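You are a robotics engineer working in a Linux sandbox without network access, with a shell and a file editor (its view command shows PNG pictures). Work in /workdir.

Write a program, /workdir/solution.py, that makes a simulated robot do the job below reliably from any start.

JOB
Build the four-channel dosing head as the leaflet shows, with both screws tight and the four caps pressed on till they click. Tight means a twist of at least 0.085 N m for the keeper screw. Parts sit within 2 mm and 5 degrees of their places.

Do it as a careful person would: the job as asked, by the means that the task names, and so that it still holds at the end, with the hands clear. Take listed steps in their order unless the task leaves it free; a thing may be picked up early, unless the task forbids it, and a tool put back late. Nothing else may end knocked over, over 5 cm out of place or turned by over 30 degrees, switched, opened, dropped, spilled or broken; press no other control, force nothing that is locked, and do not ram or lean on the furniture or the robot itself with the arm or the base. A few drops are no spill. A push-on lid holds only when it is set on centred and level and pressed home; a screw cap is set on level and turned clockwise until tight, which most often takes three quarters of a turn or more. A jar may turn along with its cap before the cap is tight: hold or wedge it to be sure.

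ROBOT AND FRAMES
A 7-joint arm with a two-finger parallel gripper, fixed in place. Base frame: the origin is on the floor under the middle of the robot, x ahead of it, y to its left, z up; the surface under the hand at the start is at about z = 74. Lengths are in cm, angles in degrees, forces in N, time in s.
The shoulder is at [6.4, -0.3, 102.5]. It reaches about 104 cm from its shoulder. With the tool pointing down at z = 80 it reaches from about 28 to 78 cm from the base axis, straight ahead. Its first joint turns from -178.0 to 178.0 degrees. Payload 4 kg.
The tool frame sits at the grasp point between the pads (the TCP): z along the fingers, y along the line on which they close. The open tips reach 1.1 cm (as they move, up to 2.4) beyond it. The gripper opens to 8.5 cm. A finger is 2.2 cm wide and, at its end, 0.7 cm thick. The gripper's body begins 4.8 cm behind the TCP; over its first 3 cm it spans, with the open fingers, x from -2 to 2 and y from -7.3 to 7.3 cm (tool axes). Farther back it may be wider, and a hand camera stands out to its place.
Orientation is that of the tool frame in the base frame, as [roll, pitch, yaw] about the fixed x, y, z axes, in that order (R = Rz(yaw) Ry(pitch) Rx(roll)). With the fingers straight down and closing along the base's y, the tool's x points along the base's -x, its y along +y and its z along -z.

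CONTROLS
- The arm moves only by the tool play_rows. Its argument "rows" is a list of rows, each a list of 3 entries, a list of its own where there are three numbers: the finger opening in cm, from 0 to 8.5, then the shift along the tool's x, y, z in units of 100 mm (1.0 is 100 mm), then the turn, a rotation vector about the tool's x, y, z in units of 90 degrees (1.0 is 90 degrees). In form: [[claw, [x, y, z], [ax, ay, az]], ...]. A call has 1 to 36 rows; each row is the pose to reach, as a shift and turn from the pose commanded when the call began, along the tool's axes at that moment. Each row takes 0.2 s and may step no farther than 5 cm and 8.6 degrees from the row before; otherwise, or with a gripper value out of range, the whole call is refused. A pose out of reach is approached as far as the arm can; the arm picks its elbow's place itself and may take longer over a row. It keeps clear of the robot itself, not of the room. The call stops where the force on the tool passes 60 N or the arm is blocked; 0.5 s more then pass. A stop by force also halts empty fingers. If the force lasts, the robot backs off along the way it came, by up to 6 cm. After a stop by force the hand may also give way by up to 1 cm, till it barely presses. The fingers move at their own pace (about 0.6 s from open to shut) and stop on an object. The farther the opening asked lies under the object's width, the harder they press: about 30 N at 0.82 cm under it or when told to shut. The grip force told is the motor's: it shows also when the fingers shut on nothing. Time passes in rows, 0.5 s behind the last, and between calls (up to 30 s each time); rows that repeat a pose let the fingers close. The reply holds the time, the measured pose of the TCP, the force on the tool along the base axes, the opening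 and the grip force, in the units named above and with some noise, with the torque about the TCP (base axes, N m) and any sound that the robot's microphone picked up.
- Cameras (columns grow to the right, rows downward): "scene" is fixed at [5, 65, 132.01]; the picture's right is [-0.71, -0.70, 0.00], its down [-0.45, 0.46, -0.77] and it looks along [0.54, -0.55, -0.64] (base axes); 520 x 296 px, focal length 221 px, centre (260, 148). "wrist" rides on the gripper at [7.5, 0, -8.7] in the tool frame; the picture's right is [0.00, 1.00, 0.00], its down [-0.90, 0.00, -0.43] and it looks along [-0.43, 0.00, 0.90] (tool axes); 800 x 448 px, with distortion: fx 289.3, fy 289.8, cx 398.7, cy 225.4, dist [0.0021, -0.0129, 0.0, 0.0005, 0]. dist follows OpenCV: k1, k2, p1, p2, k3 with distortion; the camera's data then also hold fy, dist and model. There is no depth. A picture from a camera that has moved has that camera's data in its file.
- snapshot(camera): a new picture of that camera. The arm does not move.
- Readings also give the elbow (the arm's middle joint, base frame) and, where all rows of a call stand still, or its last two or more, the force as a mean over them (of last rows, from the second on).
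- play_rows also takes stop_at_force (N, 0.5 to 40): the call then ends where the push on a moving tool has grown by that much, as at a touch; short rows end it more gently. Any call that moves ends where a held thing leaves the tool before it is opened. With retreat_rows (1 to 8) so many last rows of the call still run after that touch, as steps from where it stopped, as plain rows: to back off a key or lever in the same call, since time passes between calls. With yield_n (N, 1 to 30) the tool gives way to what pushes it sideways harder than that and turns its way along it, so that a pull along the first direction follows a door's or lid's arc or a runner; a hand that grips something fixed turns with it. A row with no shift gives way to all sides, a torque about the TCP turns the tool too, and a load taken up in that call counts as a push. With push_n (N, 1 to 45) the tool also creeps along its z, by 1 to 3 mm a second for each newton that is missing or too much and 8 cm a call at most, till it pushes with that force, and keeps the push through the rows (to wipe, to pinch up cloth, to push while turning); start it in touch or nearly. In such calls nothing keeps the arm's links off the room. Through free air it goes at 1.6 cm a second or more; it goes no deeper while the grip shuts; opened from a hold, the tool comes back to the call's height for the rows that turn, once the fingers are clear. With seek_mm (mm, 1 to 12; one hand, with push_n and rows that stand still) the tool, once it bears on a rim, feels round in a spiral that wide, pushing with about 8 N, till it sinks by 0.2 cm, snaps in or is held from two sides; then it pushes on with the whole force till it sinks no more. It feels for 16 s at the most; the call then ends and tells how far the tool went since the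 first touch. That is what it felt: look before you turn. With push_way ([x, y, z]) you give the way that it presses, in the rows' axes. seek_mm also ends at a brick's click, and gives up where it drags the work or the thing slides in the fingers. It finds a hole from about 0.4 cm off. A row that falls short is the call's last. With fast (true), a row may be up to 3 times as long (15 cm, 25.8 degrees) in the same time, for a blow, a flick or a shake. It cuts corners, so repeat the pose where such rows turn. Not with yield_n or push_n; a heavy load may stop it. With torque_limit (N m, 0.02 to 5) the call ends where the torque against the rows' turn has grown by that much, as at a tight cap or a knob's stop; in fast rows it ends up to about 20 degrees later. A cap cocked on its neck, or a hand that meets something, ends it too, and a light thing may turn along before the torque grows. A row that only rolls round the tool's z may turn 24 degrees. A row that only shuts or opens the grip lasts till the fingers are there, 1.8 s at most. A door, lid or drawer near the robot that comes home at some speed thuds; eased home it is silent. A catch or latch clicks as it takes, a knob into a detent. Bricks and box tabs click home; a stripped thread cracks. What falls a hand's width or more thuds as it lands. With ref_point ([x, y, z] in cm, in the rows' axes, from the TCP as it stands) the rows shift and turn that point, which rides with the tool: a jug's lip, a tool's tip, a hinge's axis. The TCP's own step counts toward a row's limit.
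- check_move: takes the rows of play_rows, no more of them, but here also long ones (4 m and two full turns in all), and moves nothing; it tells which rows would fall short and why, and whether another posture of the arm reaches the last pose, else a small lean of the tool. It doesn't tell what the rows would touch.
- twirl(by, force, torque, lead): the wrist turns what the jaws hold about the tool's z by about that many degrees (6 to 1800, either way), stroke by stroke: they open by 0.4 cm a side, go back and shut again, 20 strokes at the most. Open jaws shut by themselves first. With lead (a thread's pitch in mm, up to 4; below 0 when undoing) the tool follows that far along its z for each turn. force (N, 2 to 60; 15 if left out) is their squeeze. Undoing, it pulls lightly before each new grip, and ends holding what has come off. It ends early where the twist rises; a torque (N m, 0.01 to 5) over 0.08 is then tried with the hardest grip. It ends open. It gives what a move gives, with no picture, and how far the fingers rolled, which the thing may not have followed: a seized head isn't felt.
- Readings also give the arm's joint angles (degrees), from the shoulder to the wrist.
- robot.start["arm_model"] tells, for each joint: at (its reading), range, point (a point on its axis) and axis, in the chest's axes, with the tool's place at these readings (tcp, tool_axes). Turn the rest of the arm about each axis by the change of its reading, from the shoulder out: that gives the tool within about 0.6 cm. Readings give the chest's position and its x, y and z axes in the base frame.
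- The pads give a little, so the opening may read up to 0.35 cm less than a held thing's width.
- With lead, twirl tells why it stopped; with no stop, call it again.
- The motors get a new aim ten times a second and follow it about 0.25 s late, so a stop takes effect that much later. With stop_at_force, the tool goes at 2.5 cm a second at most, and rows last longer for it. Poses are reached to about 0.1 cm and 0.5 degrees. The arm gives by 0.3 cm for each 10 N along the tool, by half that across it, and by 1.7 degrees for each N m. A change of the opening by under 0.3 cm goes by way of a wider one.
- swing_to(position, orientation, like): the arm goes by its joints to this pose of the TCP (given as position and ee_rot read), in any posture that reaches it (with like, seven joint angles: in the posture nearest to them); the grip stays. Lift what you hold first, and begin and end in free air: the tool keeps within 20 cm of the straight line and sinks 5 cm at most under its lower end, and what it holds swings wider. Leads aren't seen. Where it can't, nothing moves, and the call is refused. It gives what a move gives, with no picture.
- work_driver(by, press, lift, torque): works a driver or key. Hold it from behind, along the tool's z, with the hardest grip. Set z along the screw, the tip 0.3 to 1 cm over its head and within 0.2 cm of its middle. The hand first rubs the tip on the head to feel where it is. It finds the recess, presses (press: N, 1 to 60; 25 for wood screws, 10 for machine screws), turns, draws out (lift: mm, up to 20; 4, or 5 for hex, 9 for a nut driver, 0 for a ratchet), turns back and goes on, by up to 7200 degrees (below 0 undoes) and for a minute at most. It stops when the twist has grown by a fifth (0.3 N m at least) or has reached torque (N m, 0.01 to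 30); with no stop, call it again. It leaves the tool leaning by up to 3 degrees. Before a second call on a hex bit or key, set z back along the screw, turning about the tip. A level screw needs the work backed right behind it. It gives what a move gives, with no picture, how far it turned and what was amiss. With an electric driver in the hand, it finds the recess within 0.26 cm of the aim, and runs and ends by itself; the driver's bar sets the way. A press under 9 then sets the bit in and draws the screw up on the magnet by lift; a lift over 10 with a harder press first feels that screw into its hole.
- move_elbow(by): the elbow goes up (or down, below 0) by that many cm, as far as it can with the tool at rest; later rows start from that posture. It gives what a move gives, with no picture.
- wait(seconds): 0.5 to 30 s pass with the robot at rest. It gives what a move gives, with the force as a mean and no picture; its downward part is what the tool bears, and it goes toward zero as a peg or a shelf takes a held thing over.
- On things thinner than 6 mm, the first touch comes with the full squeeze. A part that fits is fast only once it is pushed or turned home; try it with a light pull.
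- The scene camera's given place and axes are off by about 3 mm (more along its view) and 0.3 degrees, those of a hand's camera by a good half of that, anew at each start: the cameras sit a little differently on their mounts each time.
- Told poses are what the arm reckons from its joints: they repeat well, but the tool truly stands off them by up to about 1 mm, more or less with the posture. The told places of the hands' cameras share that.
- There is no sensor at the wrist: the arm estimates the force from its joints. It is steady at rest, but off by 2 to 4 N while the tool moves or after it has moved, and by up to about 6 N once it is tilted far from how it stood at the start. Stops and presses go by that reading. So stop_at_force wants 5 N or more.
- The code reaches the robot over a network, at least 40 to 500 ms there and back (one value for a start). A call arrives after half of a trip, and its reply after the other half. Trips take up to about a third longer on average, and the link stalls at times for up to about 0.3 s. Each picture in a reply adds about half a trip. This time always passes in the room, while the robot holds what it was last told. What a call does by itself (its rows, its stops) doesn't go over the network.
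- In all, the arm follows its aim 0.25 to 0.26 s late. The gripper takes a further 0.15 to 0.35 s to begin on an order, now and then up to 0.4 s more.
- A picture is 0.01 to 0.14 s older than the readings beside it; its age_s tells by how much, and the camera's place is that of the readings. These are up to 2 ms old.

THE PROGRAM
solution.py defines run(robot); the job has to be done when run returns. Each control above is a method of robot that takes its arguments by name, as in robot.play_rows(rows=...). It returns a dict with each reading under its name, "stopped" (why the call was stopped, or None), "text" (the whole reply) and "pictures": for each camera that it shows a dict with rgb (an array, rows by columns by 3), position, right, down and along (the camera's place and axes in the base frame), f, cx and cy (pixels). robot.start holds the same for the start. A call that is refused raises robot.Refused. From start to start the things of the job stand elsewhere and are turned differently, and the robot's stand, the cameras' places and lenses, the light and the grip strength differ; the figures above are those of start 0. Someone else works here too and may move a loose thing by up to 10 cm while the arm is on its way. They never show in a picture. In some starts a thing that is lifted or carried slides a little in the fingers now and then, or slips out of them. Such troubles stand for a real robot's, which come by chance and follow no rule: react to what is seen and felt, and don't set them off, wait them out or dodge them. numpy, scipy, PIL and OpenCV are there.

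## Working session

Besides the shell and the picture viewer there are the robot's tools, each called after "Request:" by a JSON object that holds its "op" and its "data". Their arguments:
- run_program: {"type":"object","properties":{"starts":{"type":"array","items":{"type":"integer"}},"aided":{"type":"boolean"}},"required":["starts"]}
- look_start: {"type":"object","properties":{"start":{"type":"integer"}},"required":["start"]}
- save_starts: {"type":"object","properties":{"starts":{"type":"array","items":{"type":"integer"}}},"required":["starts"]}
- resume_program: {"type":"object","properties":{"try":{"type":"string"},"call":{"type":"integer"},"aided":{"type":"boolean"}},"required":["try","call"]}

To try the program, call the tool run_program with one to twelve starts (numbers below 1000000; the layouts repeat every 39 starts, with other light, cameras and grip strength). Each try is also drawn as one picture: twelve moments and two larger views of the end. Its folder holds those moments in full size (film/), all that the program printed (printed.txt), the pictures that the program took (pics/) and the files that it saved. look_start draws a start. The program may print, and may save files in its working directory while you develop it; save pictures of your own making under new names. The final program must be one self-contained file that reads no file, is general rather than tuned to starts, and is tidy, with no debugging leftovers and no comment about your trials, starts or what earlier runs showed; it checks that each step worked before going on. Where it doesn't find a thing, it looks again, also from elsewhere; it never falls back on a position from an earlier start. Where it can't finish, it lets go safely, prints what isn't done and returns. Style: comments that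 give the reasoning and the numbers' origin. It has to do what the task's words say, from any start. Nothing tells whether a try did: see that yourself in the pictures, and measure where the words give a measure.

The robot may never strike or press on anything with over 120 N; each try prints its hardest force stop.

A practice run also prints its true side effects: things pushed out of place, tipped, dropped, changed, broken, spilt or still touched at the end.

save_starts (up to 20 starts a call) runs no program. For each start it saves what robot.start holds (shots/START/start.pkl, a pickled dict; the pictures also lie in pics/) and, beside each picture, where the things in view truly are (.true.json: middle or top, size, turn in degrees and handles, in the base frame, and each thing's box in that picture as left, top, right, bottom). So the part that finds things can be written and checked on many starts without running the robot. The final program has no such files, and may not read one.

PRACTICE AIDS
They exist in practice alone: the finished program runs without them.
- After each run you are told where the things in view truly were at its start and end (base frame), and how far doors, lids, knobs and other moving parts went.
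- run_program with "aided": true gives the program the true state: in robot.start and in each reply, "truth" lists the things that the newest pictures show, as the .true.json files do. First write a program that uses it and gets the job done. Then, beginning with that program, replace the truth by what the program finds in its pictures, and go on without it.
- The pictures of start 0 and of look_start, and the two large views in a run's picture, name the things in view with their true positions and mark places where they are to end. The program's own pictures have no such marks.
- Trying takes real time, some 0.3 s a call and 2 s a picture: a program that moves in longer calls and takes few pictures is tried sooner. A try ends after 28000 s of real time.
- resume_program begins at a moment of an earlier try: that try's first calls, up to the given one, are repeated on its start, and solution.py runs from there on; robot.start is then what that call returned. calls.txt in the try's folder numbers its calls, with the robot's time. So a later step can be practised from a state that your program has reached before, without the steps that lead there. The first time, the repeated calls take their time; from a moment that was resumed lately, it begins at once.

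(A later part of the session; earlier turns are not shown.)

```bash
cd /workdir; wc -l src/*.py dev/*.py | tail -50; cat src/a_geom.py src/b_view.py
```

```text
   113 src/a_geom.py
   186 src/b_view.py
   198 src/c_fit.py
   201 src/d_hand.py
    39 src/e_stand.py
   145 src/f_chart.py
   232 src/g_parts.py
   175 src/h_cell.py
   210 src/i_handle.py
   223 src/j_stray.py
   262 src/k_build.py
    65 dev/arm0.py
    19 dev/cal.py
    15 dev/crop.py
    20 dev/e1.py
    34 dev/e10.py
    19 dev/e2.py
    26 dev/e3.py
    28 dev/e4.py
    22 dev/e5.py
    16 dev/e6.py
    18 dev/e7.py
    20 dev/e8.py
    49 dev/e9.py
    47 dev/explib.py
    17 dev/fs.py
    16 dev/lib.py
     9 dev/mk.py
    19 dev/off.py
    20 dev/res.py
    23 dev/show.py
    17 dev/slides.py
    37 dev/spy.py
     6 dev/st0.py
    25 dev/t1.py
    25 dev/t10.py
    12 dev/t11.py
    14 dev/t12.py
    18 dev/t2.py
    13 dev/t3.py
    20 dev/t4.py
     7 dev/t5.py
     9 dev/t6.py
     8 dev/t7.py
    18 dev/t8.py
    33 dev/t9.py
    32 dev/x1.py
  2780 total
import collections
import functools
import itertools

import cv2
import numpy as np
from scipy import ndimage
from scipy.spatial.transform import Rotation

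# ---------------------------------------------------------------- geometry
UP = np.array([0.0, 0.0, 1.0])
FLIP = np.diag([1.0, -1.0, -1.0])   # tool pointing down, its x along the base's x


def vec(*v):
    return np.array(v, float)


def norm(v):
    return float(np.linalg.norm(v))


def unit(v):
    return np.asarray(v, float) / norm(v)


def wrap(angle):
    return (angle + 180.0) % 360.0 - 180.0


def turn(rotvec):
    """Rotation matrix of a rotation vector in degrees."""
    return Rotation.from_rotvec(rotvec, degrees=True).as_matrix()


def rotvec(R):
    return Rotation.from_matrix(R).as_rotvec(degrees=True)


def spin(yaw):
    return turn([0.0, 0.0, yaw])


def heading(v):
    return float(np.degrees(np.arctan2(v[1], v[0])))


def flat(yaw):
    """Level unit vector with this heading."""
    return vec(np.cos(np.radians(yaw)), np.sin(np.radians(yaw)), 0.0)


def at_height(p, z):
    return vec(p[0], p[1], z)


def angle(a, b):
    return float(np.degrees(np.arctan2(norm(np.cross(a, b)), np.dot(a, b))))


def shortest_turn(a, b):
    """The smallest rotation that takes direction a to direction b."""
    axis = np.cross(a, b)
    if norm(axis) < 1e-9:
        return np.eye(3)
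    return turn(unit(axis) * angle(a, b))


def tool_down(yaw, pitch=0.0):
    """Fingers down and closing level, the camera's side toward yaw, the tips leaning that way by pitch."""
    return spin(yaw) @ FLIP @ turn([0.0, pitch, 0.0])


def lying(yaw, rise=0.0):
    """A part on its side: its top toward yaw and raised by rise, its x level."""
    return spin(yaw + 90) @ turn([90 - rise, 0.0, 0.0])


def grid(*ranges):
    return np.array(list(itertools.product(*ranges)), float)


def yaw_and_lean(R):
    """Split a tool orientation into a lean (level rotation vector) applied after a plain tool_down(yaw)."""
    lean = shortest_turn(-UP, R[:, 2])
    return heading((lean.T @ R)[:, 0]), rotvec(lean)


class Frame:
    """A rigid pose: place p, axes R."""

    def __init__(self, p, R=None):
        self.p = np.array(p, float)
        self.R = np.eye(3) if R is None else np.array(R, float)

    def __matmul__(self, other):
        return Frame(self.p + self.R @ other.p, self.R @ other.R)

    def inverse(self):
        return Frame(-self.R.T @ self.p, self.R.T)

    def world(self, local):
        return np.asarray(local, float) @ self.R.T + self.p

    def local(self, world):
        return (np.asarray(world, float) - self.p) @ self.R

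    def shifted(self, by):
        return Frame(self.p + by, self.R)

    @property
    def yaw(self):
        return heading(self.R[:, 0])


# ---------------------------------------------------------------- colours
WOOD = vec(170, 132, 90)   # pictures are balanced so that the bench shows this colour


def balanced(rgb):
    """Take out the colour cast and the exposure, going by the wooden bench."""
    red, green, blue = rgb[::4, ::4].reshape(-1, 3).T
    brown = (red > 1.1 * green) & (red < 1.6 * green) & (green > 1.15 * blue) & (green < 1.9 * blue) & (red > 60)
    if brown.sum() < 300:
        return rgb
    return rgb * (WOOD / np.median([red[brown], green[brown], blue[brown]], axis=1)).astype(np.float32)


def ramp(x, zero, one):
    return np.clip((x - zero) / (one - zero), 0, 1)


def materials(rgb):
    """How far each pixel is of each material, 0 to 1. Colour ratios hold in the shade too; wood has
    log(red / green) = 0.25 and log(green / blue) = 0.38, and the limits lie between it and the paints."""
    red, green, blue = np.moveaxis(np.log(np.maximum(rgb, 0) + 8), -1, 0)
    rg, gb, warmth = red - green, green - blue, red - blue
    plain = ramp(warmth, 0.48, 0.28) * ramp(warmth, -0.5, -0.3) * ramp(np.abs(rg), 0.35, 0.25)
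    return {"wood": ramp(warmth, 0.34, 0.44) * ramp(rg, 0.52, 0.42) * ramp(gb, 0.7, 0.6) * ramp(rgb[..., 0], 45, 65),
            "yellow": ramp(gb, 0.55, 1.0) * ramp(rg, 0.55, 0.45) * ramp(rg, -0.1, 0.0) * ramp(rgb[..., 0], 50, 70),
            "blue": ramp(warmth, -0.4, -0.9) * ramp(gb, 0.0, -0.15),
            "red": ramp(rg, 0.48, 0.62) * ramp(gb, 0.5, 0.35) * ramp(rgb[..., 0], 50, 70),
            "green": ramp(rg, -0.15, -0.35) * ramp(gb, 0.05, 0.2),
            "black": np.maximum(plain * ramp(rgb[..., 0], 125, 100), ramp(rgb.max(-1), 60, 45)),
            "steel": plain}


# Tints: measures of a colour that are high on a part and low beside it, for finding its edges.
def bright(c):
    return c[..., 2]


def dull(c):
    return -c[..., 0]


def unwooden(c):
    """Steel, grey or white against wood; a ratio, so that the edges of shadows do not show."""
    return 100 * (c[..., 2] + 15) / (np.maximum(c[..., 0], 0) + 15)


def greyness(c):
    """The bar's grey top against wood, shadow and black alike."""
    return 2 * c[..., 2] - c[..., 0]


def blueness(c):
    return c[..., 2] - c[..., 0]


def yellowness(c):
    return c[..., 1] - 1.45 * c[..., 2]


def redness(c):
    return c[..., 0] - 1.6 * c[..., 1]


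def greenness(c):
    return c[..., 1] - c[..., 0]


def unlike(c):
    """Any colour against that at the outer end of each line; hue counts more than shade, which shadows change."""
    logs = np.log(np.maximum(c, 0) + 30)
    change = logs - logs[..., -1:, :]
    shade = change.mean(-1)
    return 50 * np.tanh(np.hypot(np.linalg.norm(change - shade[..., None], axis=-1) / 0.25, shade / 0.6))


# ---------------------------------------------------------------- pictures
class View:
    """One picture with its camera; fix is the correction of the told camera pose."""

    def __init__(self, picture, fix=None):
        self.rgb = balanced(np.asarray(picture["rgb"], np.float32))
        axes = np.array([picture["right"], picture["down"], picture["along"]], float).T
        self.told = Frame(picture["position"], Rotation.from_matrix(axes).as_matrix())
        self.cam = self.told @ fix if fix else self.told
        self.focal = vec(picture["f"], picture.get("fy", picture["f"]))
        self.centre = vec(picture["cx"], picture["cy"])
        self.dist = np.array(picture.get("dist", np.zeros(5)), float)
        self.free = np.pad(np.ones(np.array(self.rgb.shape[:2]) - 4, np.uint8), 2)   # 0 where the room is hidden

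    def outside(self, solids):
        """The mask of what convex solids (corner points in the base frame) do not cover."""
        mask = np.ones_like(self.free)
        for corners in solids:
            hull = cv2.convexHull(np.rint(self.pixel(corners)).astype(np.int32))
            cv2.fillConvexPoly(mask, hull, 0)
            cv2.polylines(mask, [hull], True, 0, 2)
        return mask

    def hide(self, solids):
        self.free &= self.outside(solids)

    def changes(self, old, level):
        """How far each pixel differs from an earlier picture taken from the same place."""
        rows, cols = np.indices(self.free.shape)
        uv = old.pixel(self.on_level(np.dstack([cols, rows]), level))
        now, then = (np.log(np.maximum(cv2.GaussianBlur(rgb, (0, 0), 0.7), 0) + 30) for rgb in (self.rgb, old.colour_at(uv)))
        # The pictures may lie a pixel apart, and the exposure may differ.
        then += np.median((now - then)[::8, ::8], axis=(0, 1))
        near = np.ones((3, 3), np.uint8)
        beyond = np.maximum(now - cv2.dilate(then, near), cv2.erode(then, near) - now).max(-1)
        return ramp(beyond, 0.05, 0.13) * self.lookup(old.free, uv, cv2.INTER_NEAREST)

    def pixel(self, points, cam=None):
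        q = (cam or self.cam).local(points)
        depth = np.maximum(q[..., 2], 1e-3)
        # Far outside the picture the distortion polynomial folds back; clipping keeps such points outside.
        x, y = np.clip(q[..., 0] / depth, -1.7, 1.7), np.clip(q[..., 1] / depth, -1.1, 1.1)
        k1, k2, p1, p2, k3 = self.dist
        r2 = x * x + y * y
        gain = 1 + r2 * (k1 + r2 * (k2 + r2 * k3))
        bent = np.stack([x * gain + 2 * p1 * x * y + p2 * (r2 + 2 * x * x),
                         y * gain + p1 * (r2 + 2 * y * y) + 2 * p2 * x * y], -1)
        return bent * self.focal + self.centre

    def ray(self, uv):
        K = np.array([[self.focal[0], 0, self.centre[0]], [0, self.focal[1], self.centre[1]], [0, 0, 1]])
        uv = np.asarray(uv, float)
        xy = cv2.undistortPoints(uv.reshape(-1, 1, 2), K, self.dist).reshape(-1, 2)
        return (np.c_[xy, np.ones(len(xy))] @ self.cam.R.T).reshape(uv.shape[:-1] + (3,))

    def on_level(self, uv, z):
        d = self.ray(uv)
        return self.cam.p + d * ((z - self.cam.p[2]) / d[..., 2:])

    @staticmethod
    def lookup(image, uv, mode):
        places = uv.reshape(len(uv) if uv.ndim > 2 else 1, -1, 2).astype(np.float32)
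        out = cv2.remap(image, places, None, mode, borderMode=cv2.BORDER_CONSTANT, borderValue=0)
        return out.reshape(uv.shape[:-1] + image.shape[2:])

    def colour_at(self, uv):
        return self.lookup(self.rgb, uv, cv2.INTER_CUBIC)

    def free_at(self, uv):
        return self.lookup(self.free, uv, cv2.INTER_NEAREST) > 0

    def colour(self, points):
        return self.colour_at(self.pixel(points))

    def sees(self, points):
        return self.free_at(self.pixel(points))

    def scale(self, point):
        """Pixels per cm at a point."""
        return self.focal[0] / self.cam.local(point)[2]


class Map:
    """A picture redrawn on a plane (a Frame's x-y plane), so that sizes can be given in cm."""

    def __init__(self, view, plane, half_x, half_y, res):
        self.plane, self.res, self.half = plane, res, vec(half_x, half_y)
        cols, rows = np.meshgrid(np.arange(int(2 * half_x * res) + 1), np.arange(int(2 * half_y * res) + 1))
        self.points = self.world(np.stack([cols, rows], -1))
        self.rgb = np.clip(view.colour(self.points), 0, 255)
        self.seen = view.sees(self.points)
        self.grey = self.rgb.mean(2)

    def world(self, col_row):
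        xy = np.asarray(col_row, float) / self.res - self.half
        return self.plane.world(np.concatenate([xy, np.zeros(xy.shape[:-1] + (1,))], -1))

    def ring_mean(self, image, inner, outer):
        n = int(np.ceil(outer * self.res))
        r = np.hypot(*np.mgrid[-n:n + 1, -n:n + 1]) / self.res
        kernel = ((r >= inner) & (r <= outer)).astype(np.float32)
        return cv2.filter2D(image.astype(np.float32), -1, kernel / kernel.sum())

    def peaks(self, score, least, apart, most=60):
        """Local maxima of a score image, best first, as (score, world point)."""
        top = ndimage.maximum_filter(score, size=int(2 * apart * self.res) | 1)
        rows, cols = np.nonzero((score >= top) & (score > least))
        order = np.argsort(-score[rows, cols])[:most]
        return [(float(score[rows[i], cols[i]]), self.points[rows[i], cols[i]]) for i in order]
```

```bash
cd /workdir; cat src/c_fit.py src/d_hand.py
```

```text
# ---------------------------------------------------------------- fitting outlines to pictures
class Outline:
    """Points on a part's edges, in its own frame: rows of place, outward way and the edge's own way."""

    def __init__(self, rows):
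        self.rows = np.array(rows, float).reshape(-1, 3, 3)
        self.points, self.normals, self.tangents = self.rows.transpose(1, 0, 2)

    def __add__(self, other):
        return Outline(np.r_[self.rows, other.rows])

    def only(self, keep):
        return Outline(self.rows[keep])


def rim(radius, z=0.0, x=0.0, hole=False, n=24):
    ways = [flat(a) for a in np.arange(n) * 360.0 / n]
    return Outline([[w * radius + [x, 0, z], -w if hole else w, np.cross(UP, w)] for w in ways])


def holes(xs, radius, z=0.0, n=24):
    return Outline([rim(radius, z, x, True, n).rows for x in xs])


def openings(view, frame, xs, radius, thickness):
    """The arcs of a plate's upper and lower hole rims between which a view sees through it."""
    eye, seen = frame.local(view.cam.p), Outline([])
    for x, (z, other) in itertools.product(xs, ((0, -thickness), (-thickness, 0))):
        ring = rim(radius, z, x, hole=True)
        through = ring.points + (ring.points - eye) * (other - z) / (z - eye[2])
        seen += ring.only(np.hypot(through[:, 0] - x, through[:, 1]) < radius - 0.02)
    return seen


def rectangle(length, width, z=0.0, corner=0.45, step=0.3):
    rows = []
    for side in (-1, 1):
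        for x in np.linspace(-length / 2 + corner, length / 2 - corner, int(length / step)):
            rows.append([[x, side * width / 2, z], [0, side, 0], [1, 0, 0]])
        for y in np.linspace(-width / 2 + corner, width / 2 - corner, int(2 * width / step)):
            rows.append([[side * length / 2, y, z], [side, 0, 0], [0, 1, 0]])
    return Outline(rows)


def drum(radius, low, high, x=0.0):
    """Corner points of an upright cylinder."""
    return np.r_[rim(radius, low, x, n=36).points, rim(radius, high, x, n=36).points]


def block(length, width, low, high, corner=0.0, edge=0.0):
    """Corner points of a box; its upright edges are rounded by corner, the level ones by edge."""
    points = []
    for bend in np.radians([0, 30, 60, 90] if edge else [0]):
        inset, drop = edge * (1 - np.cos(bend)), edge * (1 - np.sin(bend))
        for way in map(flat, np.arange(7.5, 360, 15.0)):
            p = np.sign(way) * [length / 2 - corner, width / 2 - corner, 0] + way * (corner - inset)
            points += [p + UP * (low + drop), p + UP * (high - drop)]
    return np.array(points)


def filled(corners, step):
    """Points all through a convex solid, about step apart."""
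    pairs = np.array(list(itertools.combinations(corners, 2)))
    points = np.concatenate([corners] + [pairs[:, 0] * f + pairs[:, 1] * (1 - f) for f in np.linspace(0, 1, 24)])
    return points[np.unique(np.floor(points / step), axis=0, return_index=True)[1]]


def distance_from(solid, points):
    """Signed distance of points from an upright drum (a solid as long as it is wide) or block."""
    middle, half = (solid.max(0) + solid.min(0)) / 2, np.ptp(solid, axis=0) / 2
    out = np.abs(points - middle) - half
    if abs(half[0] - half[1]) < 0.01:
        out = np.c_[np.hypot(*(points - middle)[:, :2].T) - half[0], out[:, 2]]
    return np.linalg.norm(np.maximum(out, 0), axis=1) + np.minimum(out.max(1), 0)


def silhouette(view, frame, solids, hidden_by=(), spacing=2.0):
    """The outer outline that convex solids (corner points in a frame) show, a point every few pixels."""
    eye = frame.local(view.cam.p)
    shown = [view.pixel(frame.world(s)).astype(np.float32) for s in list(solids) + list(hidden_by)]
    hulls = [cv2.convexHull(uv, returnPoints=False)[:, 0] for uv in shown]
    rows = []
    for i, solid in enumerate(solids):
        ring = np.r_[hulls[i], hulls[i][0]]
        run = np.r_[0, np.cumsum(np.linalg.norm(np.diff(shown[i][ring], axis=0), axis=1))]
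        marks = np.arange(spacing / 2, run[-1], max(spacing, run[-1] / 160))
        k = np.searchsorted(run, marks) - 1
        first, tangents = solid[ring[k]], solid[ring[k + 1]] - solid[ring[k]]
        points = first + tangents * ((marks - run[k]) / (run[k + 1] - run[k]))[:, None]
        tangents /= np.linalg.norm(tangents, axis=1, keepdims=True)
        normals = np.cross(tangents, points - eye)
        normals /= np.linalg.norm(normals, axis=1, keepdims=True)
        normals *= np.sign((normals * (points - solid.mean(0))).sum(1))[:, None]
        others = [shown[j][hull] for j, hull in enumerate(hulls) if j != i]
        rows += [row for row, uv in zip(zip(points, normals, tangents), view.pixel(frame.world(points)))
                 if all(cv2.pointPolygonTest(other, tuple(uv), True) < -1 for other in others)]
    return Outline(rows)


def crossings(view, frame, outline):
    """An outline's pixels, and the outward way across the edge at each."""
    points = frame.world(outline.points)
    uv = view.pixel(points)
    along = view.pixel(points + 0.01 * outline.tangents @ frame.R.T) - uv
    across = along[:, ::-1] * [1, -1] / np.maximum(np.linalg.norm(along, axis=1, keepdims=True), 1e-9)
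    return uv, across * np.sign(((view.pixel(points + 0.01 * outline.normals @ frame.R.T) - uv) * across).sum(1))[:, None]


def search(views, frames, shifts, shape):
    """Try each frame at each shift; return the pose whose outline shows most contrast."""
    best = (-np.inf, None)
    for frame in frames:
        score = np.zeros(len(shifts))
        for view in views:
            moves = (view.pixel(frame.p + shifts) - view.pixel(frame.p))[:, None, None]
            for outline, tint in shape(view, frame):
                if len(outline.rows):
                    uv, across = (a[::2, None] for a in crossings(view, frame, outline))
                    pairs = uv + across * [[-2.0], [2.0]] + moves   # two pixels within and without
                    fall = -np.diff(tint(view.colour_at(pairs)))[..., 0]
                    score += ((np.clip(fall / 35, -0.5, 1) - 0.3) * view.free_at(pairs).all(-1)).sum(1)
        best = max(best, (score.max(), frame.shifted(shifts[score.argmax()])), key=lambda found: found[0])
    return best[1]


def trace(view, frame, outline, tint, reach):
    """Find each outline point's edge within reach (cm): where tint(colour) falls fastest going outward.

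    Returns which points are in clear view, which have an edge, those edges' pixels and their outward normals."""
    uv, across = crossings(view, frame, outline)
    step = 0.35   # pixels
    n = int(reach * view.scale(frame.world(outline.points.mean(0))) / step) + 5
    line = uv[:, None] + across[:, None] * (np.arange(-n, n + 1) * step)[:, None]
    fall = -ndimage.gaussian_filter1d(tint(view.colour_at(line)), 1.5, axis=1, order=1, mode="nearest")
    fall *= ndimage.minimum_filter1d(view.free_at(line), 5, axis=1)
    best = fall[:, 4:-4].argmax(1) + 4
    before, peak, after = (fall[np.arange(len(best)), best + k] for k in (-1, 0, 1))
    shift = np.clip((before - after) / np.minimum(2 * (before - 2 * peak + after), -1e-6), -1, 1)
    # A fall of one grey level a step is a contrast of about seven levels, well over the pictures' grain.
    clear = view.free_at(line[:, n - 4:n + 5]).all(1)
    found = clear & (peak > 1.0) & (peak >= before) & (peak >= after)
    edge = uv + across * ((best - n + shift) * step)[:, None]
    return clear, found, edge[found], across[found]


def moved(frame, x):
    """A frame shifted by x[:3] (cm) and turned by x[3:6] (degrees), in its own axes."""
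    return frame @ Frame(x[:3], turn(x[3:6]))


def fit(views, frame, shape, slack, reaches=(0.4, 0.2, 0.1), mount_slack=(0,) * 6, swell=0.3):
    """Move a frame till a part's edges lie on those in the pictures.

    shape(view, frame) lists (outline, tint) pairs. slack is how far each of the frame's six freedoms is
    expected to be off (0 holds it); with mount_slack the views' cameras are corrected too.
    Returns the frame and the share of visible edge points that agree with it."""
    cams = [view.cam for view in views]
    # Blur shifts an edge toward its dark side by a part of a pixel, so each outline may swell (pixels).
    slack = np.r_[slack, mount_slack, [swell] * len(shape(views[0], frame))]
    free = np.nonzero(slack)[0]
    x = np.zeros(len(slack))
    for reach in reaches:
        now = moved(frame, x)
        sets, visible = [], 0
        for view, cam in zip(views, cams):
            for k, (outline, tint) in enumerate(shape(view, now)):
                if len(outline.rows):
                    clear, found, uv, across = trace(view, now, outline, tint, reach)
                    sets.append((view, cam, k, outline.points[found], uv, across))
                    visible += clear.sum()
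        if sum(len(s[3]) for s in sets) < 8:
            return frame, 0.0

        def misses(y):
            x[free] = y * slack[free]
            pose, mount = moved(frame, x), Frame(x[6:9], turn(x[9:12]))
            return np.concatenate([((v.pixel(pose.world(p), cam @ mount) - uv) * n).sum(1) + x[12 + k]
                                   for v, cam, k, p, uv, n in sets])

        y = x[free] / slack[free]
        for soft in (reach * views[0].scale(frame.p) / 3, 0.4):
            y = robust_solve(misses, y, max(soft, 0.4))
        agree = (np.abs(misses(y)) < 0.8).sum() / visible
        for view, cam in zip(views, cams):
            view.cam = moved(cam, x[6:12])
    return moved(frame, x), float(agree)


def robust_solve(misses, y, soft, rounds=5):
    """Gauss-Newton on pixel misses with Cauchy weights; y is in units of its expected size."""
    for _ in range(rounds):
        r = misses(y)
        J = np.array([misses(y + 1e-3 * e) - r for e in np.eye(len(y))]).T / 1e-3
        w = 1 / (1 + (r / soft) ** 2)
        y = y - np.linalg.solve(J.T @ (J * w[:, None]) + np.eye(len(y)), J.T @ (w * r) + y)
    return y


# ---------------------------------------------------------------- the arm and its hand
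CAMERA = vec(7.5, 0.0, -8.7)                   # its place in the tool frame
UPPER_ARM, FOREARM, WRIST = 42.1, 31.4, 31.0   # from the arm model: shoulder-elbow, elbow-wrist, wrist-TCP
WIDE_OPEN = 8.5
HALF_PAD = 1.1                                 # half a finger's width


class Trouble(Exception):
    """A step went wrong in a way that another attempt may put right."""


class Blocked(Trouble):
    """The arm did not get where it was sent."""


class Unfinished(Exception):
    """A step cannot be done."""


def tip_reach(gap):
    """How far the fingertips stand beyond the TCP: they swing on links, from 2.4 cm shut to 1.1 cm open."""
    return np.sqrt(5.7 ** 2 - (gap / 2 - 0.6) ** 2) - 3.3


def hand_solids(gap):
    """Convex solids (corner points in the tool frame) round the fingers and the palm, as the camera shows them."""
    y, z = gap / 2, tip_reach(gap)
    profiles = [(HALF_PAD, [(y, z), (y + 0.7, z), (y + 0.7, z - 3.8), (y, z - 3.8)]),
                (1.0, [(y + 0.6, z - 0.9), (y + 1.25, z - 0.9), (y + 1.3, z - 4.0), (y + 0.6, z - 4.0)]),
                (1.3, [(y + 0.1, z - 3.6), (y + 1.5, z - 3.4), (y + 3.6, z - 4.1), (7.6, -6.5), (0.9, -6.5)]),
                (2.0, [(0.0, -4.8), (y / 2 + 5.2, -4.8), (7.3, -7.8), (0.0, -7.8)])]
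    return [np.array([[x, side * y, z] for x in (-half, half) for y, z in profile])
            for half, profile in profiles for side in (-1, 1)]


@functools.lru_cache(maxsize=None)
def finger_points(gap):
    return np.concatenate([filled(solid, 0.6) for solid in hand_solids(gap)[:4]])


@functools.lru_cache(maxsize=None)
def body_points(gap):
    """Points all over the hand behind its fingers: knuckles, palm, camera, camera module and wrist."""
    boxes = [grid((5.2, 9.8), (-2.3, 2.3), (-6.6, -11.0)), grid((4.5, 10.0), (-4.5, 4.5), (-13.0, -18.0))]
    return np.concatenate([filled(solid, 1.3) for solid in hand_solids(gap)[4:] + boxes]
                          + [rim(4.6, z, n=16).points for z in range(-8, -38, -2)])


def hand_points(gap):
    return np.r_[finger_points(round(gap, 1)), body_points(round(gap, 1))]


def camera_at(eye, yaw, pitch=0.0):
    R = tool_down(yaw, pitch)
    return Frame(eye - R @ CAMERA, R)


def straight(start, goal, step):
    """Poses along a straight line, as far apart as rows may be (8.6 degrees) or step."""
    twist = rotvec(start.R.T @ goal.R)
    n = int(np.ceil(max(norm(goal.p - start.p) / step, norm(twist) / 7.5, 1)))
    return [Frame(start.p + (goal.p - start.p) * k / n, start.R @ turn(twist * k / n)) for k in range(1, n + 1)]


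class Hand:
    def __init__(self, robot):
        self.robot, self.reply = robot, robot.start
        self.shoulder = robot.start["chest position"] + vec(robot.start["arm_model"]["point"][0][0], 0, 0)
        self.opening = WIDE_OPEN
        self.holding = self.clicked = False
        self.fix = None   # how the camera truly sits on its mount

    @property
    def pose(self):
        return Frame(self.reply["position"], Rotation.from_euler("xyz", self.reply["ee_rot"], degrees=True).as_matrix())

    @property
    def gap(self):
        return self.reply["finger_gap"]

    def call(self, control, **arguments):
        """Use a control. Returns why it was cut short, or None."""
        try:
            self.reply = getattr(self.robot, control)(**arguments)
        except self.robot.Refused as refusal:
            raise Trouble("%s was refused: %s" % (control, refusal))
        stopped = self.reply["stopped"]
        self.clicked |= "snap" in self.reply["text"]
        if self.holding and "left the tool" in (stopped or ""):
            self.reply = self.robot.wait(seconds=1.0)   # emptied fingers need a moment to shut
        if self.holding and self.gap < 0.15:
            self.holding = False
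            raise Trouble("the part slipped out of the fingers")
        return stopped

    def look(self):
        view = View(self.robot.snapshot(camera="wrist")["pictures"]["wrist"], self.fix)
        view.hide([self.pose.world(solid) for solid in hand_solids(self.gap)])
        return view

    def bearing(self, p):
        return heading(p - self.shoulder)

    def posture(self, pose):
        """The seven joint angles for a pose with the elbow straight up, or None if the elbow would be near a stop."""
        wrist = pose.world([0, 0, -WRIST]) - self.shoulder
        span, out = norm(wrist), flat(heading(wrist))
        if not 28 < span < 71.5:
            return None
        rise = np.arcsin(wrist[2] / span)
        upper, lower = (rise + side * np.arccos((span ** 2 + a ** 2 - b ** 2) / (2 * span * a))
                        for side, a, b in ((1, UPPER_ARM, FOREARM), (-1, FOREARM, UPPER_ARM)))
        forearm, left = out * np.cos(lower) + UP * np.sin(lower), np.cross(UP, out)
        x, _, z = pose.R.T
        hinge = np.cross(forearm, z)
        return [heading(wrist), 90 - np.degrees(upper), 0.0, np.degrees(upper - lower),
                heading([hinge @ left, -z @ left]), angle(forearm, z), heading([x @ np.cross(z, hinge), x @ hinge])]

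    def reaches(self, pose, roll=160):
        """Whether the arm gets there with its wrist joints clear of their stops (117 and 175) and of lying in line."""
        q = self.posture(pose)
        return q is not None and abs(q[4]) < 100 and 20 < q[5] < 108 and abs(q[6]) <= roll

    def within_reach(self, pose):
        """The pose, its fingers leaned outward (or inward) just as far as the arm needs to get there."""
        axis = np.cross(flat(self.bearing(pose.p)), UP)
        leaned = (Frame(pose.p, turn(axis * lean * side) @ pose.R) for lean in range(0, 45, 4) for side in (1, -1))
        return next((q for q in leaned if self.reaches(q, 180)), pose)

    def arc(self, start, goal):
        """Poses from start to goal round the shoulder, along which the wrist never rolls through its stop."""
        def polar(pose, roll):
            yaw, lean = yaw_and_lean(pose.R)
            bearing = self.bearing(pose.p)
            twist = roll + wrap(yaw - bearing - roll)
            return np.r_[norm((pose.p - self.shoulder)[:2]), bearing, pose.p[2], twist, spin(-bearing) @ lean]

        def pose_at(c):
            return Frame(at_height(self.shoulder + c[0] * flat(c[1]), c[2]), turn(spin(c[1]) @ c[4:]) @ tool_down(c[1] + c[3]))

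        a, b = polar(start, self.reply["joint angles"][6]), polar(goal, (self.posture(goal) or [0])[-1])
        fine = [pose_at(a + (b - a) * f) for f in np.linspace(0, 1, 9)]
        rows = max(max(norm(q.p - p.p) / 3.0, norm(rotvec(p.R.T @ q.R)) / 7.5) for p, q in zip(fine, fine[1:]))
        return [pose_at(a + (b - a) * f) for f in np.linspace(0, 1, int(np.ceil(8 * rows)) + 2)]

    def play(self, poses, **options):
        """Go through poses, one row each. Returns why the call was cut short, or None."""
        here = self.pose
        rows = [[self.opening, (here.local(q.p) / 10).tolist(), (rotvec(here.R.T @ q.R) / 90).tolist()] for q in poses]
        return self.call("play_rows", rows=rows, **options)

    def follow(self, poses):
        """Go through free air."""
        for first in range(0, len(poses), 36):
            batch = poses[first:first + 36]
            stopped = self.play(batch)
            if stopped or norm(self.pose.p - batch[-1].p) > 1.0:
                raise Blocked("a move fell short: %s" % stopped)

    def line(self, goal, step=2.5):
        self.follow(straight(self.pose, goal, step) + [goal])

    def rise(self, by, step=2.0):
        self.line(self.pose.shifted(UP * by), step)

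    def feel(self, way, step, force):
        """Move by way till something pushes back with force; returns whether it did.

        A stop comes 0.25 s late and the arm gives 0.3 cm for 10 N, so each 0.1 cm of step adds 4 N."""
        poses = straight(self.pose, self.pose.shifted(way), step)
        return any(self.play(poses[first:first + 36], stop_at_force=force) for first in range(0, len(poses), 36))

    def land(self, goal, point, tolerance=0.05):
        """Come down on a pose so that a point of the tool is within tolerance of its place, sideways.

        Friction in the joints leaves up to 1 mm, the same each time for the same approach; so it is repeated."""
        lead = UP + 0.25 * np.cross(UP, flat(self.bearing(goal.p)))
        aim = goal
        for _ in range(3):
            self.follow(straight(self.pose, aim.shifted(lead), 2.0) + [aim.shifted(lead * f) for f in (1, 0.7, 0.4, 0.15, 0, 0)])
            error = goal.world(point) - self.pose.world(point)
            if norm(error[:2]) < tolerance:
                break
            aim = Frame(self.pose.p + 0.6 * error, self.pose.R)

    def straighten(self, goal):
        """Swing by the joints to a pose, with the elbow straight up."""
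        angles = Rotation.from_matrix(goal.R).as_euler("xyz", degrees=True)
        self.call("swing_to", position=goal.p.tolist(), orientation=angles.tolist(), like=list(map(float, self.posture(goal))))

    def open(self, opening):
        self.opening, self.holding = opening, False
        self.play([self.pose] * 3)

    def grip(self):
        """Shut the fingers with their full force. Returns whether they hold something."""
        self.open(0.0)
        self.holding = self.gap > 0.2
        return self.holding
```

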